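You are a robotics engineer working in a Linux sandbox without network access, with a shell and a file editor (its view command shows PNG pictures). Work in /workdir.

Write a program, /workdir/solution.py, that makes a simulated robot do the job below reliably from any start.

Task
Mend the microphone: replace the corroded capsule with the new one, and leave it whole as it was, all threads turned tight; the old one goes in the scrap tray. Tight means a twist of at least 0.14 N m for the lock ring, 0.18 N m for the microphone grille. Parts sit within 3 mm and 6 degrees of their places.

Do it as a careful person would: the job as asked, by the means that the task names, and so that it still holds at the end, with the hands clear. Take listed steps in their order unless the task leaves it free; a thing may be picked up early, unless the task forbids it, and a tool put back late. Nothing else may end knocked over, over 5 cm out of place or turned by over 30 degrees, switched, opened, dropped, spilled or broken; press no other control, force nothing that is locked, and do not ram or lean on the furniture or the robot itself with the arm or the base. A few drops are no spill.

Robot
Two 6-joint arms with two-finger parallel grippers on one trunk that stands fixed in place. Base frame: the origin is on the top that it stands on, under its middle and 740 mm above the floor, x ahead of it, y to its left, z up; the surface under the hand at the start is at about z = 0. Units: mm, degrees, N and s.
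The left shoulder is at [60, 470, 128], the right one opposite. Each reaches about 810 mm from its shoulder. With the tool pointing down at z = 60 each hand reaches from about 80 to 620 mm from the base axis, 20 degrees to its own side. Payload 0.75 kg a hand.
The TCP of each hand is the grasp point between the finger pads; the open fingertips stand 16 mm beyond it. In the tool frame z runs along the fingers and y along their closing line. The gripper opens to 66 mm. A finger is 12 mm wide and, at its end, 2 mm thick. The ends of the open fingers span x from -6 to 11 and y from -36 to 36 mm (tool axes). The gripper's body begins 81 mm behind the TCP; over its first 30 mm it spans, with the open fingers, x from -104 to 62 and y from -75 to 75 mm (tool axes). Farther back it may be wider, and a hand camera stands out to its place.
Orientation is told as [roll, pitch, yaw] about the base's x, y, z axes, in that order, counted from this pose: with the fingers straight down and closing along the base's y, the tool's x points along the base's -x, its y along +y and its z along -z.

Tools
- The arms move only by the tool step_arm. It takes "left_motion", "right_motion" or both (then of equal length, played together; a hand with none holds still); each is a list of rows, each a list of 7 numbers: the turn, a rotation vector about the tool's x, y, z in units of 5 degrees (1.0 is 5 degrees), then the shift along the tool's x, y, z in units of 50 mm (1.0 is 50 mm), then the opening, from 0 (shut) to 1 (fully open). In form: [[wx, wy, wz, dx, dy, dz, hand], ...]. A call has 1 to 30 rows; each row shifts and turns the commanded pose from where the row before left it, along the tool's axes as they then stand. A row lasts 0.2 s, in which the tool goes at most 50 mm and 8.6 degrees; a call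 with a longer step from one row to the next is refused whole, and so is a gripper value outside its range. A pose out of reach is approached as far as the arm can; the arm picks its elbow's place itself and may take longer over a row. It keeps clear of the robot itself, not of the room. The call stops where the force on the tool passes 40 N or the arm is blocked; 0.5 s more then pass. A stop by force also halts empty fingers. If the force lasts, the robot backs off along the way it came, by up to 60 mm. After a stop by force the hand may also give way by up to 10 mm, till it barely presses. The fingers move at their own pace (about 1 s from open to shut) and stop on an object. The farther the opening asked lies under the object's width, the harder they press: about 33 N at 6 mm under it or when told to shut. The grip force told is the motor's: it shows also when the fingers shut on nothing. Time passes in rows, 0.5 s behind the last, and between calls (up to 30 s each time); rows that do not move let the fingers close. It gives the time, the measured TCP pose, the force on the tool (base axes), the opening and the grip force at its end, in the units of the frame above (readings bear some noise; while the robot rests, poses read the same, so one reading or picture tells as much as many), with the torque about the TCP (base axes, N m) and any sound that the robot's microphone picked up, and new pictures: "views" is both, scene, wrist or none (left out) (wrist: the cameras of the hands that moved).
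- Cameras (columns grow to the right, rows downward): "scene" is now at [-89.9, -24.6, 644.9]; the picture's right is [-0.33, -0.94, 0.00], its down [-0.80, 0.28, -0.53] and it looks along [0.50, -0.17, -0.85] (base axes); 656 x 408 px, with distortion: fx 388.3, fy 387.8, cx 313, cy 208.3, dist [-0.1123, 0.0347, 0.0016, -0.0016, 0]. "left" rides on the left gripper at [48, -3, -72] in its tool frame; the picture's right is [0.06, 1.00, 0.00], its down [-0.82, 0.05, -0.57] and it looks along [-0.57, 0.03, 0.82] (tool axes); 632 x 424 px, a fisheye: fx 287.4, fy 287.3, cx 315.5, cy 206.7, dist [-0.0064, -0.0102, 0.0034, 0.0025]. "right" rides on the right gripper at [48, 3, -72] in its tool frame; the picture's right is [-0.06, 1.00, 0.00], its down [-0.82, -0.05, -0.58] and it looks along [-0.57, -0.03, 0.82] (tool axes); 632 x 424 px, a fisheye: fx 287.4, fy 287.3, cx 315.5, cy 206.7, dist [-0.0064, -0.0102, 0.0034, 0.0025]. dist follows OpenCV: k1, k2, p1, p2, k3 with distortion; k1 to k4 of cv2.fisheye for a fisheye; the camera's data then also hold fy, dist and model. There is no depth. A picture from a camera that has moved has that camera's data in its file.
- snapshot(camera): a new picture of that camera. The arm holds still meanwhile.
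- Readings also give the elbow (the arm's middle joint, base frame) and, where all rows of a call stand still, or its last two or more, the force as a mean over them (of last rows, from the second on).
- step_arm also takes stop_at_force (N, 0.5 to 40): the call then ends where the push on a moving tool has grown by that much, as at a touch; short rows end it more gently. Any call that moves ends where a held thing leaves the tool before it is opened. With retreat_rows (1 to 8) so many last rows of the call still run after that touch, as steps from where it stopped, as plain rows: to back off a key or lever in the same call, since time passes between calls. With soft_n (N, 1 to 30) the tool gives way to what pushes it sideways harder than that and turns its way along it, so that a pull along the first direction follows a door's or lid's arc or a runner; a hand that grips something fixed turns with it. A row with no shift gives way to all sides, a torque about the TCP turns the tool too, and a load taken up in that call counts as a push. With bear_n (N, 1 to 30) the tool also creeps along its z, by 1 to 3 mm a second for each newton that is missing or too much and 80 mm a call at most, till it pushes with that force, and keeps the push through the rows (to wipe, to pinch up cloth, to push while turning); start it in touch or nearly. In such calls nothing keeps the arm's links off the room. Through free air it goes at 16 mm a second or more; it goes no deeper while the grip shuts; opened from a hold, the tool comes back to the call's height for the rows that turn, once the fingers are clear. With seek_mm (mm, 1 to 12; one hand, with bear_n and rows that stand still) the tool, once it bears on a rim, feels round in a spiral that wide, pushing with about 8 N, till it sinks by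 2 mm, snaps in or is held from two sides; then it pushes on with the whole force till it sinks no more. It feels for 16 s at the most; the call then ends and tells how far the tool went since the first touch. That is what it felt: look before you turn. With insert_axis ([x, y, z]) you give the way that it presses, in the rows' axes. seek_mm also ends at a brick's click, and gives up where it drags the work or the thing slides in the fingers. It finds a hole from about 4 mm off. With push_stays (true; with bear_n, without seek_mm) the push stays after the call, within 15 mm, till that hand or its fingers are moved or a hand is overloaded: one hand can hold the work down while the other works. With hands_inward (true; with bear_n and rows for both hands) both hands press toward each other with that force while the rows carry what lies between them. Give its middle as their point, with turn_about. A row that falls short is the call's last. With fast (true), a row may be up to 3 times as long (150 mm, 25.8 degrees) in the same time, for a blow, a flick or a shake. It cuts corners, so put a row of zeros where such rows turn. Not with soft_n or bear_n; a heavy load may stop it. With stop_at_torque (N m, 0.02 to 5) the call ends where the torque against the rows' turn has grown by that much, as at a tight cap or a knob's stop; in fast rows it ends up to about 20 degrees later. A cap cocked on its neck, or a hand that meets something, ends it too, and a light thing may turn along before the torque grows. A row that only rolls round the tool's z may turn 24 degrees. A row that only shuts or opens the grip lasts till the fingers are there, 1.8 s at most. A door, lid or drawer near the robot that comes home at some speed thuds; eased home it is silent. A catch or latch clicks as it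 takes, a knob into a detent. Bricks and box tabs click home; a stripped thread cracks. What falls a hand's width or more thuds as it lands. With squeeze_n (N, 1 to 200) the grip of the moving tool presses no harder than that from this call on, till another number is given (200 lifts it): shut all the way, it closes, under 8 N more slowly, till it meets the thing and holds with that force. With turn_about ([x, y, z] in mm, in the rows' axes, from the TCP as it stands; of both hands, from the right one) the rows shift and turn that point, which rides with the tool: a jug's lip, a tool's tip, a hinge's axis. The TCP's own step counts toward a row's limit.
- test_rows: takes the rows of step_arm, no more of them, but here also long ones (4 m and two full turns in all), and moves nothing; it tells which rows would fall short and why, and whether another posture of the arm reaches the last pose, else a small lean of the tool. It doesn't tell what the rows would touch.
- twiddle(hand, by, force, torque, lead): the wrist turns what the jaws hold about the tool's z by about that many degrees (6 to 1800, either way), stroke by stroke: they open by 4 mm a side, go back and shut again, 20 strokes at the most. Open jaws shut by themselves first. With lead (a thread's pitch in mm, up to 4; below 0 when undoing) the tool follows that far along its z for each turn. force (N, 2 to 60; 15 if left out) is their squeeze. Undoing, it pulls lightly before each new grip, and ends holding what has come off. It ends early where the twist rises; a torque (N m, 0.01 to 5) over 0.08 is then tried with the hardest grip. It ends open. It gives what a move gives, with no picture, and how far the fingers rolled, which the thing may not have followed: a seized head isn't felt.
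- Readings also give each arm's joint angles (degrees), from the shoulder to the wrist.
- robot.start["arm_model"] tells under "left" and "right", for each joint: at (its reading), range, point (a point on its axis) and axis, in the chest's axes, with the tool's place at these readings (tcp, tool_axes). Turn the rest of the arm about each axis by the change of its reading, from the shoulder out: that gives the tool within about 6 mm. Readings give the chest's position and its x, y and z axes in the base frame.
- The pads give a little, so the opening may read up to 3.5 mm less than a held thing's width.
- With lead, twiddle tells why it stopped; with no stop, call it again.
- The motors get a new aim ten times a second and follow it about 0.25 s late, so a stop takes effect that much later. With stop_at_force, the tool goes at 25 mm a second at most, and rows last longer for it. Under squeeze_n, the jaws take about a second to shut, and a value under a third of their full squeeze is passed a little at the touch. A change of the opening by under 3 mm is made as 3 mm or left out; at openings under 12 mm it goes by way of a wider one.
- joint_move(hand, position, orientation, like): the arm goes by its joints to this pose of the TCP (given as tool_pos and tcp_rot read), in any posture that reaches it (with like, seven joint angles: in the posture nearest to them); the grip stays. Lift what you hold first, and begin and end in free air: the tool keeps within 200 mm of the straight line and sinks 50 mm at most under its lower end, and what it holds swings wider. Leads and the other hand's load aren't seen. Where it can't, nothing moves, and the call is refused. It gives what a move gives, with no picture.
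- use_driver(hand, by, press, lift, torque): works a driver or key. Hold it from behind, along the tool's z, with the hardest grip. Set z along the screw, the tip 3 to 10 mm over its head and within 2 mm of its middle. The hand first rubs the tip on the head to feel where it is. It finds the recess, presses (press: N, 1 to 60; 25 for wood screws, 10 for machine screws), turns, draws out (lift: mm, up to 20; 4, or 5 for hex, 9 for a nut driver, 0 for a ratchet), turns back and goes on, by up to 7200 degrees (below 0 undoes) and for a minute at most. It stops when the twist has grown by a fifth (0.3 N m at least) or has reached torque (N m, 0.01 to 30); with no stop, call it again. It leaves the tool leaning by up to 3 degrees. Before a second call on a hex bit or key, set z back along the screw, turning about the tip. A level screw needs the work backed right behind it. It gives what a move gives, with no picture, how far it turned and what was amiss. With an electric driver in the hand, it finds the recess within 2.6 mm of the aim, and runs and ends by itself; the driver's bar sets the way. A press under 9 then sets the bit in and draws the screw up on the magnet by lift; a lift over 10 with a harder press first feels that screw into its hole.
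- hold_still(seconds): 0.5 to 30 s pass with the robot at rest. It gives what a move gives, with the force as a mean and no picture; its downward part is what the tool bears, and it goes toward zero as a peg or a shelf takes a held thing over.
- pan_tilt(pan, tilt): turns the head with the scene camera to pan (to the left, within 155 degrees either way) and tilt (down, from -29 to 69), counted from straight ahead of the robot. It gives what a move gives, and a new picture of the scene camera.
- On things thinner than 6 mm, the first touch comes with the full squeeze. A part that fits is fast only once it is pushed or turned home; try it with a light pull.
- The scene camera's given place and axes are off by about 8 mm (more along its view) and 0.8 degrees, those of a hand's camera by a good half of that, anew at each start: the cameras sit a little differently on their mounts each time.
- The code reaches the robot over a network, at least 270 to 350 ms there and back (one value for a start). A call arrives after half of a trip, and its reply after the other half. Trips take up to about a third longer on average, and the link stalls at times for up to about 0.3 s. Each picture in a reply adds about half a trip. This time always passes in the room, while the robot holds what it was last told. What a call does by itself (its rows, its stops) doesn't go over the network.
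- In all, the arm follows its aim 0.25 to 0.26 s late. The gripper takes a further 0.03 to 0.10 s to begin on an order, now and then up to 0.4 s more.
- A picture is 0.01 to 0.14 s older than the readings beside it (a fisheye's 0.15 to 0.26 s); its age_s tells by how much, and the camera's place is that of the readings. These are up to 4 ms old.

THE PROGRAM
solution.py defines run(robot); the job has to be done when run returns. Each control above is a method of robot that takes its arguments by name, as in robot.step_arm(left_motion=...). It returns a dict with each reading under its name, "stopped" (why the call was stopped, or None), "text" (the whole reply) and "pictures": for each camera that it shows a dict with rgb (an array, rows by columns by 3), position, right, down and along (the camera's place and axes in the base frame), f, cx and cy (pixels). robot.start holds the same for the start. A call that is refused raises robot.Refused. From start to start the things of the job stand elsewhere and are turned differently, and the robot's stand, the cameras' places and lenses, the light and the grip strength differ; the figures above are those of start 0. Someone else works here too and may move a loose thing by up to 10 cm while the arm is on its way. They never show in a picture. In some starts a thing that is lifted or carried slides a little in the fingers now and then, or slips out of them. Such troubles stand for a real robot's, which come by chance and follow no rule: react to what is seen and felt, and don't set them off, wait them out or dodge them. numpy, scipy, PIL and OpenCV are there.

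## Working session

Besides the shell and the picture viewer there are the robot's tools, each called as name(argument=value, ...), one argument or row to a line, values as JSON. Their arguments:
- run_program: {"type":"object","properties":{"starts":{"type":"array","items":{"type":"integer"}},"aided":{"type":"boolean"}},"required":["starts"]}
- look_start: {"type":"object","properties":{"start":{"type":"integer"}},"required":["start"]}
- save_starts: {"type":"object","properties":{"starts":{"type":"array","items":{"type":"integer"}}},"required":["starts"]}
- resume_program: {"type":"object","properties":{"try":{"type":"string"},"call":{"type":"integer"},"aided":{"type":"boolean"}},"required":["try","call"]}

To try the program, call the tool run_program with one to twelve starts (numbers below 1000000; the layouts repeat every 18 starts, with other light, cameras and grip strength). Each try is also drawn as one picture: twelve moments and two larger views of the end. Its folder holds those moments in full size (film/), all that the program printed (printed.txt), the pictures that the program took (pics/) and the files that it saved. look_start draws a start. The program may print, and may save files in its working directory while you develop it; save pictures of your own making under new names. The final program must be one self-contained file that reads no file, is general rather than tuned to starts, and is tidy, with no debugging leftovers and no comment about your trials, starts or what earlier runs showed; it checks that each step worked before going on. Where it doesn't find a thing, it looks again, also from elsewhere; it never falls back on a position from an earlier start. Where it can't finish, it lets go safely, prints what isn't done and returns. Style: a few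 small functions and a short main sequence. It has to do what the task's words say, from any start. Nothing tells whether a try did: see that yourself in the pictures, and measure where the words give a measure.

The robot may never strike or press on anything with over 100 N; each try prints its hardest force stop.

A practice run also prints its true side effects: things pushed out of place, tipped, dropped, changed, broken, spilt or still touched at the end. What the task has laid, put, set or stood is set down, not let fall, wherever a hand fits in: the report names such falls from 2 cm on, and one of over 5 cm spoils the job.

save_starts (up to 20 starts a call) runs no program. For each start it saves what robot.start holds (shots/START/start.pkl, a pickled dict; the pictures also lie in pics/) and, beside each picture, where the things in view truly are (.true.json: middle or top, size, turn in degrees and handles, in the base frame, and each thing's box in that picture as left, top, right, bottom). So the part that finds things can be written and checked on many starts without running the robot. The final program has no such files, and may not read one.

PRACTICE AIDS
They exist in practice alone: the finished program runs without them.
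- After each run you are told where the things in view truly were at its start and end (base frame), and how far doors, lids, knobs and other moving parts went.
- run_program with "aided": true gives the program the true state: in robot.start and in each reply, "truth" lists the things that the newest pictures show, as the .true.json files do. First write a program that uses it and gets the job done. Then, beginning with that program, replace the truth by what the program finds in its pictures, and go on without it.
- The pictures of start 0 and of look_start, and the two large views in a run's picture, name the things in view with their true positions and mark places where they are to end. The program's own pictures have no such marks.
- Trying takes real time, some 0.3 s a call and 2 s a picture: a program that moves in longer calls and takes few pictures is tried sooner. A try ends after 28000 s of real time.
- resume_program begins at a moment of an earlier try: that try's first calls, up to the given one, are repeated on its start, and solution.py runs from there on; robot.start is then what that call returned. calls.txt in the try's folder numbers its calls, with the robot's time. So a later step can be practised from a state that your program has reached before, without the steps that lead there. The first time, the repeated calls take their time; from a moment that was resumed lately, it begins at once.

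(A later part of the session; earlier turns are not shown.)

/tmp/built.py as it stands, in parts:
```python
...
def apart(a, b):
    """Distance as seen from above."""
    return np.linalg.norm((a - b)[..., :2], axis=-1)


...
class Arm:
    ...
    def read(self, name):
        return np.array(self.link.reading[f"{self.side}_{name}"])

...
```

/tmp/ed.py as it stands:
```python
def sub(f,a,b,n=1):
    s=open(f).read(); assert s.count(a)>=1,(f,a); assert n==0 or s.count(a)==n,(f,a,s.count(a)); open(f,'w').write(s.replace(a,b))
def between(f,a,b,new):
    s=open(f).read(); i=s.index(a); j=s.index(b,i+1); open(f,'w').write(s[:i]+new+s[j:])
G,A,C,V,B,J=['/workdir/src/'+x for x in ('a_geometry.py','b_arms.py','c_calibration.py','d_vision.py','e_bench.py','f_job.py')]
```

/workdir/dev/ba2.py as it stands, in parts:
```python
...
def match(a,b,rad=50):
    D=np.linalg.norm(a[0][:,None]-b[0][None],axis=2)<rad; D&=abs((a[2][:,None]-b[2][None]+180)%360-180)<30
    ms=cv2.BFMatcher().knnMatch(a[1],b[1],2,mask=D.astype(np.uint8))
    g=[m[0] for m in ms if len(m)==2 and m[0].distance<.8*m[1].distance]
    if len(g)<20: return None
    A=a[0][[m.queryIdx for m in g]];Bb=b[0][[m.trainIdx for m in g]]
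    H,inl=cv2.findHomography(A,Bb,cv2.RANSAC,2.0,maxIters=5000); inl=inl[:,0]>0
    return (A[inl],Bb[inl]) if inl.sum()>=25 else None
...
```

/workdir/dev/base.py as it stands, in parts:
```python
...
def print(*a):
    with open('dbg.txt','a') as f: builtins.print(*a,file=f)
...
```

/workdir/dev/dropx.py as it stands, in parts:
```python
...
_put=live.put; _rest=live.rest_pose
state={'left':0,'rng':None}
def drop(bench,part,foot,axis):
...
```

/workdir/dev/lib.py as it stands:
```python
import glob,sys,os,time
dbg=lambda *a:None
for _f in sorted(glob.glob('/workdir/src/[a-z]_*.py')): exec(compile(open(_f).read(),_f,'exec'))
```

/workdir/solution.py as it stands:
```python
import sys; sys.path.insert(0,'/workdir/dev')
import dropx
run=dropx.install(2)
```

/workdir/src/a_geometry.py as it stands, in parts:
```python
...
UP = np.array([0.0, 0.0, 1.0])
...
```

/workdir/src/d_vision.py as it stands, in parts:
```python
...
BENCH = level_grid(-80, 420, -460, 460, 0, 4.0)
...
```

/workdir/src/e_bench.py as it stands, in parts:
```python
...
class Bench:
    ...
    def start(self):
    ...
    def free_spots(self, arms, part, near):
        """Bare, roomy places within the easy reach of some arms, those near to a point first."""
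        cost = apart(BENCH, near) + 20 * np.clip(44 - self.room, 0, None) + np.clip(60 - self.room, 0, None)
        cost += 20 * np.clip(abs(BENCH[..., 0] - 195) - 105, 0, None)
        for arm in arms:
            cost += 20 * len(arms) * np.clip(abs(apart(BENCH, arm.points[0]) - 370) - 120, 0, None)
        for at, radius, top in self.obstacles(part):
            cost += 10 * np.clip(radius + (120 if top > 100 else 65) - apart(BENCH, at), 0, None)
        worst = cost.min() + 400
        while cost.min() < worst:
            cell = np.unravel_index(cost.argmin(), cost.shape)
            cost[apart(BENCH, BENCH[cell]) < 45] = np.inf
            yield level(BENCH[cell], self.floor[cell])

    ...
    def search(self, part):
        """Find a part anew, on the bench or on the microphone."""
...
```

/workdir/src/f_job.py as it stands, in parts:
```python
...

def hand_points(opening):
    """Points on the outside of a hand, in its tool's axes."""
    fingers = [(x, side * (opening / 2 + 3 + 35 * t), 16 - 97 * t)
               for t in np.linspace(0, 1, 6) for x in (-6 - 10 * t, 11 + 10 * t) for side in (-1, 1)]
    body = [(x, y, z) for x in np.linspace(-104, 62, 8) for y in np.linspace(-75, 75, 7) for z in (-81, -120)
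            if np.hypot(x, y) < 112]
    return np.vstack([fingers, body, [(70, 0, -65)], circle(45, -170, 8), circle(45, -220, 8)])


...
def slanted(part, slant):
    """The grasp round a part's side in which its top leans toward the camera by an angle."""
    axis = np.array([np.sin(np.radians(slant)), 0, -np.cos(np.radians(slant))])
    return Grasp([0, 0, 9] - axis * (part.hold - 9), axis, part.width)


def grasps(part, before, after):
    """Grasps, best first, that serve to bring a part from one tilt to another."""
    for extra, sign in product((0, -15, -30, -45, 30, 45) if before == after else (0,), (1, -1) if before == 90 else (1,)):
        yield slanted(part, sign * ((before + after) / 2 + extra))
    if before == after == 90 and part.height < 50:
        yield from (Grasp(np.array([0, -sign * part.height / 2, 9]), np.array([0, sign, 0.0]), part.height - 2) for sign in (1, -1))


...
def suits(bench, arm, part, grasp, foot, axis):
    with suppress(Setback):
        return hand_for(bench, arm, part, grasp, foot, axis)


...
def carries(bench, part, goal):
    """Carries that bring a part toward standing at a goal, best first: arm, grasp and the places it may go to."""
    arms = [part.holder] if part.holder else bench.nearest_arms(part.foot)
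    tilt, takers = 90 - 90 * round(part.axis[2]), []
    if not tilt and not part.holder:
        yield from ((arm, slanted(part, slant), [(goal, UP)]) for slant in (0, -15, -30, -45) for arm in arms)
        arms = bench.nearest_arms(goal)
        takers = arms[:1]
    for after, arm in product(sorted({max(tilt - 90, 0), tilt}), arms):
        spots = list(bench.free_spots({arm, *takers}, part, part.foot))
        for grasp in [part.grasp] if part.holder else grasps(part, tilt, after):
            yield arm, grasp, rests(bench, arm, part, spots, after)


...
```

```bash
cd /workdir/dev; exec 2>&1
python - <<'E'
exec(open('/tmp/ed.py').read())
sub(B,'''            cost += 20 * len(arms) * np.clip(abs(apart(BENCH, arm.points[0]) - 370) - 120, 0, None)
''','''            reach = apart(BENCH, arm.points[0])
            cost += 20 * abs(reach - np.clip(reach, 250, 490 if len(arms) == 1 else 570))
''')
sub(J,"for slant in (0, -15, -30, -45) for arm in arms)","for slant in SLANTS for arm in arms)")
sub(J,"        spots = list(bench.free_spots({arm, *takers}, part, part.foot))\n",
'''        spots = [spot for spot in bench.free_spots({arm, *takers}, part, part.foot)
                 if all(any(suits(bench, taker, part, slanted(part, slant), spot, UP) for slant in SLANTS) for taker in takers)]
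''')
sub(J,"def hand_points(opening):","SLANTS = (0, -15, -30, -45)\n\n\ndef hand_points(opening):")
sub(J,"product((0, -15, -30, -45, 30, 45) if","product((*SLANTS, 30, 45) if")
E
(python fake.py 6 034_start{9,3} > /tmp/a.txt & python fake.py 6 034_start{1,7} > /tmp/b.txt; wait); cat /tmp/a.txt /tmp/b.txt | grep -v '^034' | cut -c1-200
```

```text
    lock ring [ 84. -57.] [0.84 0.54 0.  ] no hand can get at the lock ring gap (3, 55, 14) 0.3
    lock ring [ 227. -121.] [0. 0. 1.] no hand can get at the lock ring gap (6, 55, 14) 1.9
    new capsule [316.  37.] [0.34 0.94 0.  ] no hand can get at the new capsule gap (15, 34.0, 73) 0.3
{1: 14, 2: 10, 3: 16, 4: 4, 'fail': 3, 5: 1}
    lock ring [95. 48.] [-0. -0. -1.] no hand can get at the lock ring gap (39, 34.0, 73) 0.5
    lock ring [91. 92.] [-0.3  -0.96  0.  ] no hand can get at the lock ring gap (15, 55, 14) 0.3
    new capsule [329. 255.] [-0.01 -1.    0.  ] no hand can get at the new capsule gap (15, 34.0, 82) 0.2
{1: 12, 3: 15, 4: 7, 'fail': 3, 5: 4, 2: 7}
```

```bash
cd /workdir; exec 2>&1; cat >> dev/dropx.py <<'E'
def install_job(prob,seed=0):
    seen=set()
    def put2(bench,part,foot,axis):
        if state['rng'] is None: state['rng']=np.random.default_rng(int(bench.link.robot.start['pictures']['left']['rgb'].sum())+seed)
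        key=part.name,bool(apart(foot,bench.mic)<20)
        if key not in seen:
            seen.add(key)
            if state['rng'].random()<prob: return drop(bench,part,foot,axis)
        return _put(bench,part,foot,axis)
    live.put=put2
    return live.run
E
cat > dev/sumup.py <<'E'
import sys,glob,re,ast,numpy as np
sys.path.insert(0,'/workdir/dev'); from harness import read_log
for run in sorted(glob.glob(f'/workdir/runs/{sys.argv[1]}_*'),key=lambda r:int(r.split('start')[1])):
    L=open(run+'/dbg.txt').read().split('\n'); ev=[]
    for i,l in enumerate(L):
        if l.startswith('DROP'): ev.append('\n    DROP '+l.split()[1])
        elif l.startswith('SETBACK') and 'injected' not in l: ev.append('!'+('SLIP' if 'left the tool' in l else re.sub('the |grille|foam sock|lock ring|new capsule|old capsule','',l[8:60]).strip()[:26]))
        elif l.startswith('CARRY') and ev: m=re.match(r'CARRY (\w)\w+ (?:\w+ )?(l|r)\w+ (\S+)',l); ev.append(f'{m[1]}:{m[2]}{m[3]}')
    M=[[int(x) for x in m.groups()] for l in L for m in [re.search(r' M\[(-?\d+),(-?\d+),\d+\](-?\d+)',l)] if m]
    print(run.split('/')[-1],open(run+'/printed.txt').read().strip()[:70].replace('\n',' ').split(': the new capsule is in')[0],L[-2][4:],'drift',np.subtract(M[-1],M[0]) if M else '',' '.join(ev))
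E
printf "import sys; sys.path.insert(0,'/workdir/dev')\nimport dropx\nrun=dropx.install_job(0.4)\n" > solution.py; python -c "import solution"
```

```text
(no output)
```

run_program(
  starts=[18,19,20,21,23,25,26,27,30,33],
  aided=true,
)

```text
start 18: the program ran to its end; ended at 1884 s after 964 calls; force stops 0; side effects: none; picture: runs/035_start18/film.png
truly, at the start (base frame, mm): desk microphone middle [275.0, -6.0, 60.0], turned -74.0 degrees; new capsule middle [91.0, 113.0, 18.0], turned -179.0 degrees; microphone grille middle [275.0, -6.0, 134.0], turned -74.0 degrees; scrap tray top [227.0, -196.0, 4.0], turned -104.0 degrees; scrap tray middle [227.0, -196.0, 15.0], turned -104.0 degrees; microphone leaflet middle [497.0, -13.0, 133.0], turned -95.0 degrees; microphone board middle [235.0, 220.0, 11.0], turned -90.0 degrees; teal t-shirt middle [472.0, -352.0, 44.0], its own corners (two of the hem, then the upper outer ends) [[378.0, -360.0, 4.0], [482.0, -334.0, 2.0], [391.0, -481.0, 12.0], [403.0, -293.0, 1.0]], the middle of its top edge [582.0, -384.0, 4.0], 12% lying open; blue plug middle [399.0, 296.0, 15.0], turned 49.0 degrees; blue plug middle [437.0, 296.0, 15.0], turned 42.0 degrees; red plug middle [471.0, 296.0, 15.0], turned 42.0 degrees; red plug middle [509.0, 296.0, 15.0], turned 76.0 degrees; blue patch lead middle [418.0, 393.0, 11.0]; orange plug middle [543.0, 296.0, 15.0], turned 54.0 degrees; short lead board middle [490.0, 360.0, 5.0], turned -90.0 degrees; orange plug middle [581.0, 296.0, 15.0], turned 153.0 degrees
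truly, at the end (base frame, mm): desk microphone middle [275.0, -6.0, 60.0], turned -74.0 degrees; foam sock middle [275.0, -7.0, 141.0], turned 164.0 degrees; lock ring middle [275.0, -6.0, 119.0], turned -146.0 degrees; microphone grille middle [114.0, 24.0, 34.0], turned 27.0 degrees; corroded capsule middle [227.0, -192.0, 22.0], turned -84.0 degrees; scrap tray top [227.0, -196.0, 4.0], turned -104.0 degrees; microphone board middle [235.0, 220.0, 11.0], turned -90.0 degrees; scrap tray middle [227.0, -196.0, 15.0], turned -104.0 degrees; blue plug middle [400.0, 296.0, 15.0], turned 49.0 degrees; blue plug middle [420.0, 300.0, 15.0], turned -5.0 degrees; blue patch lead middle [420.0, 394.0, 11.0]; teal t-shirt middle [472.0, -353.0, 44.0], its own corners (two of the hem, then the upper outer ends) [[378.0, -360.0, 3.0], [482.0, -334.0, 2.0], [391.0, -482.0, 12.0], [403.0, -293.0, 1.0]], the middle of its top edge [582.0, -384.0, 4.0], 12% lying open; red plug middle [472.0, 296.0, 15.0], turned 17.0 degrees; red patch lead middle [491.0, 392.0, 11.0]; short lead board middle [491.0, 360.0, 5.0], turned -90.0 degrees; red plug middle [510.0, 296.0, 15.0], turned 22.0 degrees
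Not done: the grille can't be brought to its place: the hand met something on its way to the grille

start 19: the program ran to its end; ended at 632 s after 313 calls; force stops 0; side effects: none; picture: runs/035_start19/film.png
truly, at the start (base frame, mm): desk microphone middle [215.0, 49.0, 60.0], turned -121.0 degrees; new capsule middle [139.0, 216.0, 18.0], turned 160.0 degrees; microphone grille middle [215.0, 49.0, 134.0], turned -121.0 degrees; scrap tray top [245.0, -137.0, 4.0], turned -85.0 degrees; microphone board middle [285.0, 270.0, 11.0], turned -90.0 degrees; scrap tray middle [245.0, -137.0, 15.0], turned -85.0 degrees; blue plug middle [449.0, 346.0, 15.0], turned 49.0 degrees; blue plug middle [487.0, 346.0, 15.0], turned 42.0 degrees; red plug middle [521.0, 346.0, 15.0], turned 42.0 degrees; microphone leaflet middle [571.0, 39.0, 133.0], turned -97.0 degrees; blue patch lead middle [468.0, 443.0, 11.0]; red plug middle [559.0, 346.0, 15.0], turned 76.0 degrees; short lead board middle [540.0, 410.0, 5.0], turned -90.0 degrees; orange plug middle [593.0, 346.0, 15.0], turned 54.0 degrees; red patch lead middle [540.0, 442.0, 11.0]; orange plug middle [631.0, 346.0, 15.0], turned 153.0 degrees
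truly, at the end (base frame, mm): desk microphone middle [215.0, 49.0, 60.0], turned -121.0 degrees; new capsule middle [113.0, 350.0, 13.0], turned -92.0 degrees; foam sock middle [100.0, 142.0, 15.0], turned -152.0 degrees; lock ring middle [286.0, 208.0, 16.0], turned -118.0 degrees; microphone grille middle [-54.0, 246.0, 26.0], turned 56.0 degrees; corroded capsule middle [247.0, -134.0, 22.0], turned -142.0 degrees; scrap tray top [245.0, -137.0, 4.0], turned -85.0 degrees; microphone board middle [285.0, 270.0, 11.0], turned -90.0 degrees; scrap tray middle [245.0, -137.0, 15.0], turned -85.0 degrees; blue plug middle [449.0, 346.0, 15.0], turned 49.0 degrees; blue plug middle [487.0, 346.0, 15.0], turned 42.0 degrees; blue patch lead middle [468.0, 443.0, 11.0]; teal t-shirt middle [522.0, -302.0, 44.0], its own corners (two of the hem, then the upper outer ends) [[428.0, -310.0, 4.0], [532.0, -284.0, 2.0], [441.0, -431.0, 12.0], [453.0, -243.0, 1.0]], the middle of its top edge [632.0, -334.0, 4.0], 12% lying open; red plug middle [521.0, 346.0, 15.0], turned 42.0 degrees; short lead board middle [540.0, 410.0, 5.0], turned -90.0 degrees; red plug middle [559.0, 346.0, 15.0], turned 76.0 degrees
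Not done: the new capsule can't be brought to its place: no hand can get at the new capsule

start 20: the program ran to its end; ended at 1265 s after 705 calls; force stops 0; side effects: none; picture: runs/035_start20/film.png
truly, at the start (base frame, mm): desk microphone middle [176.0, 15.0, 60.0], turned -108.0 degrees; new capsule middle [225.0, 170.0, 29.0], turned -90.0 degrees; microphone grille middle [176.0, 15.0, 134.0], turned -108.0 degrees; scrap tray top [229.0, -184.0, 4.0], turned -71.0 degrees; microphone board middle [285.0, 220.0, 11.0], turned -90.0 degrees; scrap tray middle [229.0, -184.0, 15.0], turned -71.0 degrees; blue plug middle [449.0, 296.0, 15.0], turned 49.0 degrees; blue plug middle [487.0, 296.0, 15.0], turned 42.0 degrees; microphone leaflet middle [571.0, -28.0, 133.0], turned -95.0 degrees; red plug middle [521.0, 296.0, 15.0], turned 42.0 degrees; blue patch lead middle [468.0, 393.0, 11.0]; red plug middle [559.0, 296.0, 15.0], turned 76.0 degrees; short lead board middle [540.0, 360.0, 5.0], turned -90.0 degrees; orange plug middle [593.0, 296.0, 15.0], turned 54.0 degrees; red patch lead middle [540.0, 392.0, 11.0]; teal t-shirt middle [522.0, -352.0, 44.0], its own corners (two of the hem, then the upper outer ends) [[428.0, -360.0, 4.0], [532.0, -334.0, 2.0], [441.0, -481.0, 12.0], [453.0, -293.0, 1.0]], the middle of its top edge [632.0, -384.0, 4.0], 12% lying open
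truly, at the end (base frame, mm): desk microphone middle [175.0, 15.0, 60.0], turned -108.0 degrees; microphone grille middle [175.0, 15.0, 134.0], turned -82.0 degrees; corroded capsule middle [229.0, -181.0, 22.0], turned -128.0 degrees; scrap tray top [229.0, -184.0, 4.0], turned -71.0 degrees; microphone board middle [284.0, 223.0, 11.0], turned -91.0 degrees; scrap tray middle [229.0, -184.0, 15.0], turned -71.0 degrees; blue plug middle [449.0, 296.0, 15.0], turned 49.0 degrees; blue patch lead middle [468.0, 393.0, 11.0]; blue plug middle [487.0, 296.0, 15.0], turned 42.0 degrees; teal t-shirt middle [522.0, -352.0, 44.0], its own corners (two of the hem, then the upper outer ends) [[428.0, -360.0, 4.0], [532.0, -334.0, 2.0], [441.0, -481.0, 12.0], [453.0, -293.0, 1.0]], the middle of its top edge [632.0, -384.0, 4.0], 12% lying open; red plug middle [521.0, 296.0, 15.0], turned 42.0 degrees; red patch lead middle [540.0, 392.0, 11.0]; short lead board middle [540.0, 360.0, 5.0], turned -90.0 degrees; red plug middle [559.0, 296.0, 15.0], turned 76.0 degrees; orange plug middle [593.0, 296.0, 15.0], turned 54.0 degrees
Done: the new capsule is in, both threads are tight and the old capsule is in the scrap tray.

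start 21: the program ran to its end; ended at 823 s after 364 calls; force stops 0; side effects: mic old was dropped, not set down; picture: runs/035_start21/film.png
truly, at the start (base frame, mm): desk microphone middle [151.0, 39.0, 60.0], turned -67.0 degrees; new capsule middle [90.0, 269.0, 13.0], turned 51.0 degrees; microphone grille middle [151.0, 39.0, 134.0], turned -67.0 degrees; scrap tray top [178.0, -137.0, 4.0], turned -123.0 degrees; microphone leaflet middle [493.0, 40.0, 133.0], turned -81.0 degrees; scrap tray middle [178.0, -137.0, 15.0], turned -123.0 degrees; microphone board middle [235.0, 270.0, 11.0], turned -90.0 degrees; blue plug middle [399.0, 346.0, 15.0], turned 49.0 degrees; blue plug middle [437.0, 346.0, 15.0], turned 42.0 degrees; red plug middle [471.0, 346.0, 15.0], turned 42.0 degrees; red plug middle [509.0, 346.0, 15.0], turned 76.0 degrees; teal t-shirt middle [472.0, -302.0, 44.0], its own corners (two of the hem, then the upper outer ends) [[378.0, -310.0, 4.0], [482.0, -284.0, 2.0], [391.0, -431.0, 12.0], [403.0, -243.0, 1.0]], the middle of its top edge [582.0, -334.0, 4.0], 12% lying open; blue patch lead middle [418.0, 443.0, 11.0]; orange plug middle [543.0, 346.0, 15.0], turned 54.0 degrees; short lead board middle [490.0, 410.0, 5.0], turned -90.0 degrees; red patch lead middle [490.0, 442.0, 11.0]
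truly, at the end (base frame, mm): desk microphone middle [151.0, 38.0, 60.0], turned -67.0 degrees; new capsule middle [-20.0, 360.0, 12.0], turned 105.0 degrees; foam sock middle [233.0, 209.0, 24.0], turned -46.0 degrees; lock ring middle [88.0, 182.0, 7.0], turned -59.0 degrees; microphone grille middle [297.0, 110.0, 26.0], turned 127.0 degrees; corroded capsule middle [168.0, -94.0, 22.0], turned -74.0 degrees; scrap tray top [178.0, -137.0, 4.0], turned -123.0 degrees; microphone board middle [235.0, 270.0, 11.0], turned -90.0 degrees; blue plug middle [399.0, 346.0, 15.0], turned 49.0 degrees; blue plug middle [437.0, 346.0, 15.0], turned 42.0 degrees; scrap tray middle [178.0, -137.0, 15.0], turned -123.0 degrees; blue patch lead middle [418.0, 443.0, 11.0]; teal t-shirt middle [472.0, -302.0, 44.0], its own corners (two of the hem, then the upper outer ends) [[378.0, -310.0, 4.0], [482.0, -284.0, 2.0], [391.0, -431.0, 12.0], [403.0, -243.0, 1.0]], the middle of its top edge [582.0, -334.0, 4.0], 12% lying open; red plug middle [471.0, 346.0, 15.0], turned 42.0 degrees; red plug middle [509.0, 346.0, 15.0], turned 76.0 degrees; short lead board middle [490.0, 410.0, 5.0], turned -90.0 degrees
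Not done: the new capsule can't be brought to its place: no hand can get at the new capsule

start 23: the program ran to its end; ended at 666 s after 325 calls; force stops 0; side effects: none; picture: runs/035_start23/film.png
truly, at the start (base frame, mm): desk microphone middle [171.0, -5.0, 60.0], turned -60.0 degrees; new capsule middle [135.0, 172.0, 18.0], turned -145.0 degrees; microphone grille middle [171.0, -5.0, 134.0], turned -60.0 degrees; scrap tray top [278.0, -196.0, 4.0], turned -81.0 degrees; microphone board middle [285.0, 211.0, 11.0], turned -89.0 degrees; scrap tray middle [278.0, -196.0, 15.0], turned -81.0 degrees; microphone leaflet middle [544.0, -5.0, 133.0], turned -90.0 degrees; blue plug middle [449.0, 296.0, 15.0], turned 49.0 degrees; blue plug middle [487.0, 296.0, 15.0], turned 42.0 degrees; red plug middle [521.0, 296.0, 15.0], turned 42.0 degrees; red plug middle [559.0, 296.0, 15.0], turned 76.0 degrees; blue patch lead middle [468.0, 393.0, 11.0]; orange plug middle [593.0, 296.0, 15.0], turned 54.0 degrees; short lead board middle [540.0, 360.0, 5.0], turned -90.0 degrees; red patch lead middle [540.0, 392.0, 11.0]; orange plug middle [631.0, 296.0, 15.0], turned 153.0 degrees
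truly, at the end (base frame, mm): desk microphone middle [171.0, -5.0, 60.0], turned -60.0 degrees; new capsule middle [53.0, 44.0, 13.0], turned -25.0 degrees; foam sock middle [306.0, -63.0, 15.0], turned -80.0 degrees; lock ring middle [156.0, -205.0, 7.0], turned -68.0 degrees; microphone grille middle [114.0, -140.0, 34.0], turned 15.0 degrees; corroded capsule middle [277.0, -192.0, 22.0], turned -78.0 degrees; scrap tray top [278.0, -196.0, 4.0], turned -81.0 degrees; microphone board middle [285.0, 211.0, 11.0], turned -89.0 degrees; scrap tray middle [278.0, -196.0, 15.0], turned -81.0 degrees; blue plug middle [449.0, 296.0, 15.0], turned 49.0 degrees; blue patch lead middle [468.0, 393.0, 11.0]; blue plug middle [487.0, 296.0, 15.0], turned 42.0 degrees; teal t-shirt middle [522.0, -352.0, 44.0], its own corners (two of the hem, then the upper outer ends) [[428.0, -360.0, 4.0], [532.0, -334.0, 2.0], [441.0, -481.0, 12.0], [453.0, -293.0, 1.0]], the middle of its top edge [632.0, -384.0, 4.0], 12% lying open; red plug middle [521.0, 296.0, 15.0], turned 42.0 degrees; red patch lead middle [540.0, 392.0, 11.0]; short lead board middle [540.0, 360.0, 5.0], turned -90.0 degrees
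Not done: the new capsule can't be found

start 25: the program ran to its end; ended at 395 s after 179 calls; force stops 0; side effects: none; picture: runs/035_start25/film.png
truly, at the start (base frame, mm): desk microphone middle [174.0, 61.0, 60.0], turned -115.0 degrees; new capsule middle [155.0, 221.0, 18.0], turned 115.0 degrees; microphone grille middle [174.0, 61.0, 134.0], turned -115.0 degrees; scrap tray top [197.0, -134.0, 4.0], turned -78.0 degrees; microphone board middle [285.0, 270.0, 11.0], turned -90.0 degrees; blue plug middle [449.0, 346.0, 15.0], turned 49.0 degrees; blue plug middle [487.0, 346.0, 15.0], turned 42.0 degrees; red plug middle [521.0, 346.0, 15.0], turned 42.0 degrees; blue patch lead middle [468.0, 443.0, 11.0]; red plug middle [559.0, 346.0, 15.0], turned 76.0 degrees; short lead board middle [540.0, 410.0, 5.0], turned -90.0 degrees; orange plug middle [593.0, 346.0, 15.0], turned 54.0 degrees; red patch lead middle [540.0, 442.0, 11.0]; teal t-shirt middle [522.0, -302.0, 44.0], its own corners (two of the hem, then the upper outer ends) [[428.0, -310.0, 4.0], [532.0, -283.0, 2.0], [441.0, -431.0, 12.0], [453.0, -243.0, 1.0]], the middle of its top edge [632.0, -334.0, 4.0], 12% lying open; microphone leaflet middle [569.0, 13.0, 133.0], turned -91.0 degrees; orange plug middle [631.0, 346.0, 15.0], turned 153.0 degrees
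truly, at the end (base frame, mm): desk microphone middle [174.0, 59.0, 60.0], turned -117.0 degrees; new capsule middle [155.0, 221.0, 18.0], turned 115.0 degrees; microphone grille middle [174.0, 59.0, 134.0], turned -117.0 degrees; scrap tray top [197.0, -134.0, 4.0], turned -78.0 degrees; microphone board middle [285.0, 270.0, 11.0], turned -90.0 degrees; scrap tray middle [197.0, -134.0, 15.0], turned -78.0 degrees; blue plug middle [449.0, 346.0, 15.0], turned 49.0 degrees; blue patch lead middle [468.0, 443.0, 11.0]; blue plug middle [487.0, 346.0, 15.0], turned 42.0 degrees; teal t-shirt middle [522.0, -302.0, 44.0], its own corners (two of the hem, then the upper outer ends) [[428.0, -310.0, 4.0], [532.0, -283.0, 2.0], [441.0, -431.0, 12.0], [453.0, -243.0, 1.0]], the middle of its top edge [632.0, -334.0, 4.0], 12% lying open; red plug middle [521.0, 346.0, 15.0], turned 42.0 degrees; short lead board middle [540.0, 410.0, 5.0], turned -90.0 degrees; red patch lead middle [540.0, 442.0, 11.0]; red plug middle [559.0, 346.0, 15.0], turned 76.0 degrees; orange plug middle [593.0, 346.0, 15.0], turned 54.0 degrees
Not done: the grille can't be brought to its place: the microphone isn't where it was

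start 26: the program ran to its end; ended at 475 s after 246 calls; force stops 0; side effects: mic ring on the floor; picture: runs/035_start26/film.png
truly, at the start (base frame, mm): desk microphone middle [288.0, -8.0, 60.0], turned -115.0 degrees; new capsule middle [132.0, 38.0, 18.0], turned -101.0 degrees; microphone grille middle [288.0, -8.0, 134.0], turned -115.0 degrees; scrap tray top [270.0, -186.0, 4.0], turned -76.0 degrees; scrap tray middle [270.0, -186.0, 15.0], turned -76.0 degrees; microphone board middle [277.0, 235.0, 11.0], turned -83.0 degrees; microphone leaflet middle [532.0, -31.0, 133.0], turned -96.0 degrees; teal t-shirt middle [522.0, -352.0, 44.0], its own corners (two of the hem, then the upper outer ends) [[428.0, -360.0, 4.0], [532.0, -334.0, 2.0], [441.0, -481.0, 12.0], [453.0, -293.0, 1.0]], the middle of its top edge [632.0, -384.0, 4.0], 12% lying open; blue plug middle [449.0, 296.0, 15.0], turned 49.0 degrees; blue plug middle [487.0, 296.0, 15.0], turned 42.0 degrees; red plug middle [521.0, 296.0, 15.0], turned 42.0 degrees; red plug middle [559.0, 296.0, 15.0], turned 76.0 degrees
truly, at the end (base frame, mm): desk microphone middle [288.0, -8.0, 60.0], turned -115.0 degrees; new capsule middle [132.0, 38.0, 18.0], turned -101.0 degrees; foam sock middle [136.0, -161.0, 15.0], turned -94.0 degrees; microphone grille middle [153.0, -63.0, 34.0], turned -37.0 degrees; corroded capsule middle [288.0, -8.0, 127.0], turned -115.0 degrees; scrap tray top [270.0, -185.0, 4.0], turned -76.0 degrees; scrap tray middle [270.0, -185.0, 15.0], turned -76.0 degrees; teal t-shirt middle [522.0, -352.0, 44.0], its own corners (two of the hem, then the upper outer ends) [[428.0, -360.0, 4.0], [532.0, -334.0, 2.0], [441.0, -481.0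, 12.0], [453.0, -293.0, 1.0]], the middle of its top edge [632.0, -384.0, 4.0], 12% lying open; microphone board middle [277.0, 235.0, 11.0], turned -83.0 degrees
Not done: the lock ring can't be found

start 27: the program ran to its end; ended at 748 s after 412 calls; force stops 0; side effects: mic old was dropped, not set down; picture: runs/035_start27/film.png
truly, at the start (base frame, mm): desk microphone middle [152.0, -82.0, 60.0], turned -86.0 degrees; new capsule middle [117.0, 33.0, 18.0], turned -14.0 degrees; microphone grille middle [152.0, -82.0, 134.0], turned -86.0 degrees; scrap tray top [141.0, -234.0, 4.0], turned -97.0 degrees; teal t-shirt middle [472.0, -402.0, 44.0], its own corners (two of the hem, then the upper outer ends) [[378.0, -410.0, 4.0], [482.0, -384.0, 2.0], [391.0, -531.0, 12.0], [403.0, -343.0, 1.0]], the middle of its top edge [582.0, -434.0, 4.0], 12% lying open; blue patch lead middle [418.0, 343.0, 11.0]; scrap tray middle [141.0, -234.0, 15.0], turned -97.0 degrees; red patch lead middle [490.0, 342.0, 11.0]; blue plug middle [399.0, 246.0, 15.0], turned 49.0 degrees; microphone leaflet middle [503.0, -80.0, 133.0], turned -86.0 degrees; short lead board middle [490.0, 310.0, 5.0], turned -90.0 degrees; blue plug middle [437.0, 246.0, 15.0], turned 42.0 degrees; red plug middle [471.0, 246.0, 15.0], turned 42.0 degrees; orange patch lead middle [562.0, 343.0, 11.0]; red plug middle [509.0, 246.0, 15.0], turned 76.0 degrees; microphone board middle [235.0, 170.0, 11.0], turned -90.0 degrees
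truly, at the end (base frame, mm): desk microphone middle [152.0, -82.0, 60.0], turned -86.0 degrees; new capsule middle [117.0, 33.0, 18.0], turned -14.0 degrees; foam sock middle [293.0, -38.0, 15.0], turned -116.0 degrees; lock ring middle [232.0, -178.0, 7.0], turned -37.0 degrees; microphone grille middle [289.0, -138.0, 34.0], turned -47.0 degrees; corroded capsule middle [150.0, -155.0, 18.0], turned -110.0 degrees; scrap tray top [141.0, -234.0, 4.0], turned -97.0 degrees; scrap tray middle [141.0, -234.0, 15.0], turned -97.0 degrees; microphone board middle [235.0, 170.0, 11.0], turned -90.0 degrees; blue plug middle [399.0, 246.0, 15.0], turned 49.0 degrees; blue patch lead middle [418.0, 343.0, 11.0]; blue plug middle [437.0, 246.0, 15.0], turned 42.0 degrees; teal t-shirt middle [472.0, -402.0, 44.0], its own corners (two of the hem, then the upper outer ends) [[378.0, -410.0, 4.0], [482.0, -384.0, 2.0], [391.0, -531.0, 12.0], [403.0, -343.0, 1.0]], the middle of its top edge [582.0, -434.0, 4.0], 12% lying open; red plug middle [471.0, 246.0, 15.0], turned 42.0 degrees; red patch lead middle [490.0, 342.0, 11.0]; short lead board middle [490.0, 310.0, 5.0], turned -90.0 degrees
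Not done: the old capsule can't be brought to its place: the old capsule isn't where it was

start 30: the program ran to its end; ended at 978 s after 562 calls; force stops 0; side effects: none; picture: runs/035_start30/film.png
truly, at the start (base frame, mm): desk microphone middle [180.0, 2.0, 60.0], turned -73.0 degrees; new capsule middle [141.0, 154.0, 12.0], turned 63.0 degrees; microphone grille middle [180.0, 2.0, 134.0], turned -73.0 degrees; scrap tray top [266.0, -177.0, 4.0], turned -75.0 degrees; scrap tray middle [266.0, -177.0, 15.0], turned -75.0 degrees; microphone board middle [285.0, 220.0, 11.0], turned -90.0 degrees; microphone leaflet middle [552.0, 1.0, 133.0], turned -93.0 degrees; blue plug middle [449.0, 296.0, 15.0], turned 49.0 degrees; blue plug middle [487.0, 296.0, 15.0], turned 42.0 degrees; red plug middle [521.0, 296.0, 15.0], turned 42.0 degrees; teal t-shirt middle [522.0, -352.0, 44.0], its own corners (two of the hem, then the upper outer ends) [[428.0, -360.0, 4.0], [532.0, -334.0, 2.0], [441.0, -481.0, 12.0], [453.0, -293.0, 1.0]], the middle of its top edge [632.0, -384.0, 4.0], 12% lying open; red plug middle [559.0, 296.0, 15.0], turned 76.0 degrees; blue patch lead middle [468.0, 393.0, 11.0]
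truly, at the end (base frame, mm): desk microphone middle [176.0, 4.0, 60.0], turned -78.0 degrees; microphone grille middle [176.0, 4.0, 134.0], turned -43.0 degrees; corroded capsule middle [265.0, -171.0, 22.0], turned -94.0 degrees; scrap tray top [266.0, -177.0, 4.0], turned -75.0 degrees; microphone board middle [285.0, 220.0, 11.0], turned -90.0 degrees; scrap tray middle [266.0, -177.0, 15.0], turned -75.0 degrees; blue plug middle [449.0, 296.0, 15.0], turned 49.0 degrees; blue patch lead middle [468.0, 393.0, 11.0]; blue plug middle [487.0, 296.0, 15.0], turned 42.0 degrees; teal t-shirt middle [522.0, -352.0, 44.0], its own corners (two of the hem, then the upper outer ends) [[428.0, -360.0, 4.0], [532.0, -334.0, 2.0], [441.0, -481.0, 12.0], [453.0, -293.0, 1.0]], the middle of its top edge [632.0, -384.0, 4.0], 12% lying open; red plug middle [521.0, 296.0, 15.0], turned 42.0 degrees; red patch lead middle [540.0, 392.0, 11.0]; short lead board middle [540.0, 360.0, 5.0], turned -90.0 degrees; red plug middle [559.0, 296.0, 15.0], turned 76.0 degrees; orange plug middle [593.0, 296.0, 15.0], turned 54.0 degrees
Done: the new capsule is in, both threads are tight and the old capsule is in the scrap tray.

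start 33: the program ran to its end; ended at 700 s after 333 calls; force stops 0; side effects: none; picture: runs/035_start33/film.png
truly, at the start (base frame, mm): desk microphone middle [197.0, -15.0, 60.0], turned -115.0 degrees; new capsule middle [159.0, 154.0, 18.0], turned 122.0 degrees; microphone grille middle [197.0, -15.0, 134.0], turned -115.0 degrees; scrap tray top [278.0, -184.0, 4.0], turned -95.0 degrees; scrap tray middle [278.0, -184.0, 15.0], turned -95.0 degrees; microphone board middle [285.0, 220.0, 11.0], turned -90.0 degrees; microphone leaflet middle [553.0, -11.0, 133.0], turned -88.0 degrees; teal t-shirt middle [522.0, -352.0, 44.0], its own corners (two of the hem, then the upper outer ends) [[428.0, -360.0, 4.0], [532.0, -334.0, 2.0], [441.0, -481.0, 12.0], [453.0, -293.0, 1.0]], the middle of its top edge [632.0, -384.0, 4.0], 12% lying open; blue plug middle [449.0, 296.0, 15.0], turned 49.0 degrees; blue plug middle [487.0, 296.0, 15.0], turned 42.0 degrees; red plug middle [521.0, 296.0, 15.0], turned 42.0 degrees; red plug middle [559.0, 296.0, 15.0], turned 76.0 degrees
truly, at the end (base frame, mm): desk microphone middle [197.0, -15.0, 60.0], turned -115.0 degrees; new capsule middle [159.0, 154.0, 18.0], turned 122.0 degrees; foam sock middle [163.0, -243.0, 15.0], turned -116.0 degrees; lock ring middle [313.0, -180.0, 23.0], turned -133.0 degrees; microphone grille middle [143.0, -150.0, 34.0], turned -45.0 degrees; corroded capsule middle [196.0, -15.0, 127.0], turned -116.0 degrees; scrap tray top [279.0, -184.0, 4.0], turned -95.0 degrees; microphone board middle [285.0, 220.0, 11.0], turned -90.0 degrees; scrap tray middle [279.0, -184.0, 15.0], turned -95.0 degrees; blue plug middle [449.0, 296.0, 15.0], turned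 49.0 degrees; blue patch lead middle [468.0, 393.0, 11.0]; blue plug middle [487.0, 296.0, 15.0], turned 42.0 degrees; teal t-shirt middle [522.0, -352.0, 44.0], its own corners (two of the hem, then the upper outer ends) [[428.0, -360.0, 4.0], [532.0, -334.0, 2.0], [441.0, -481.0, 12.0], [453.0, -293.0, 1.0]], the middle of its top edge [632.0, -384.0, 4.0], 12% lying open; red plug middle [521.0, 296.0, 15.0], turned 42.0 degrees; red patch lead middle [540.0, 392.0, 11.0]; short lead board middle [540.0, 360.0, 5.0], turned -90.0 degrees
Not done: the lock ring can't be found
```

```bash
cd /workdir && ls && wc -l src/*.py && python dev/sumup.py 035 | head -150
```

```text
dev
pics
runs
shots
solution.py
src
start0
  113 src/a_geometry.py
  207 src/b_arms.py
  111 src/c_calibration.py
  241 src/d_vision.py
  207 src/e_bench.py
  404 src/f_job.py
 1283 total
035_start18 Not done: the grille can't be brought to its place: the hand met somet calls 964 sim 1883.5 cpu 61 drift [0 0 0] 
    DROP foam l:r0 
    DROP lock o:r0 n:l-15 !isn't where it was n:r0 
    DROP new n:lend 
    DROP new n:l90 !hand met something on its  n:l90 n:l45 n:l-15 l:r0 
    DROP lock l:r0 f:r0 
    DROP foam f:r135 f:r45 f:r0 g:r0 
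    DROP grille g:r45 !isn't where it was g:r45 !isn't where it was g:r90 !fingers missed g:l-45 !hand met something on its  g:l-45 !hand met something on its  g:l-45 !slipped out g:l-45 !hand met something on its  g:l-45 !hand met something on its  g:l90 !hand met something on its  g:l90 !hand met something on its  g:l-90 !hand met something on its  g:l90 !hand met something on its  g:l75 !hand met something on its 
035_start19 Not done: the new capsule can't be brought to its place: no hand can g calls 313 sim 632.1 cpu 37 drift [0 0 0] 
    DROP grille f:l0 l:l0 o:r-15 n:l0 
    DROP new !no hand can get at !no hand can get at !no hand can get at !no hand can get at !no hand can get at !no hand can get at !no hand can get at !no hand can get at !no hand can get at !no hand can get at !no hand can get at !no hand can get at !no hand can get at
035_start20 Done calls 705 sim 1265.1 cpu 36 drift [-1  0  0] 
    DROP new n:l0 l:l0 f:l0 
    DROP foam f:r45 !fingers missed f:r45 f:r0 !isn't on microphone f:r90 f:r45 f:r0 g:l0
035_start21 Not done: the new capsule can't be brought to its place: no hand can g calls 364 sim 823.2 cpu 42 drift [ 0 -1  0] 
    DROP grille f:l0 l:l0 o:r0 
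    DROP old n:l45 
    DROP new !no hand can get at !no hand can get at !no hand can get at !no hand can get at !no hand can get at !no hand can get at !no hand can get at !no hand can get at !no hand can get at !no hand can get at !no hand can get at !no hand can get at !no hand can get at
035_start23 Not done: the new capsule can't be found calls 325 sim 665.5 cpu 29 drift [0 0 0] 
    DROP lock o:r0 n:l0 !fingers missed n:l0 
    DROP new
035_start25 Not done: the grille can't be brought to its place: the microphone isn calls 179 sim 394.8 cpu 22 drift [ 0 -2 -2] !microphone isn't where it  g:l0 !microphone isn't where it  g:l0 !microphone isn't where it  g:l0 !microphone isn't where it  g:l0 !microphone isn't where it  g:l0 !microphone isn't where it  g:l0 !microphone isn't where it  g:l0 !microphone isn't where it  g:l0 !microphone isn't where it  g:l0 !microphone isn't where it  g:l0 !microphone isn't where it  g:l0 !microphone isn't where it  g:l0 !microphone isn't where it  g:l0 !microphone isn't where it 
035_start26 Not done: the lock ring can't be found calls 246 sim 474.5 cpu 21 drift [0 0 0] 
    DROP lock
035_start27 Not done: the old capsule can't be brought to its place: the old capsu calls 412 sim 747.5 cpu 36 drift [0 0 0] 
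    DROP lock o:r0 
    DROP old o:r-15 !isn't where it was o:r-15 !hand met something on its  o:r-15 !isn't where it was o:r-15 !isn't where it was o:r-15 !isn't where it was o:r-15 !isn't where it was o:r-15 !isn't where it was o:r-15 !isn't where it was o:r-15 !isn't where it was o:r-15 !isn't where it was o:r-15 !isn't where it was o:r-15 !isn't where it was o:r-15 !isn't where it was
035_start30 Done calls 562 sim 978.0 cpu 32 drift [-4  2 -5] !SLIP f:l0 l:l0 o:r0 n:l45 
    DROP new n:l90 n:l45 n:l0 l:l0 !SLIP l:l0 f:l0 g:l0
035_start33 Not done: the lock ring can't be found calls 333 sim 699.3 cpu 28 drift [0 0 0] 
    DROP foam f:r0 l:r0 
    DROP lock
```

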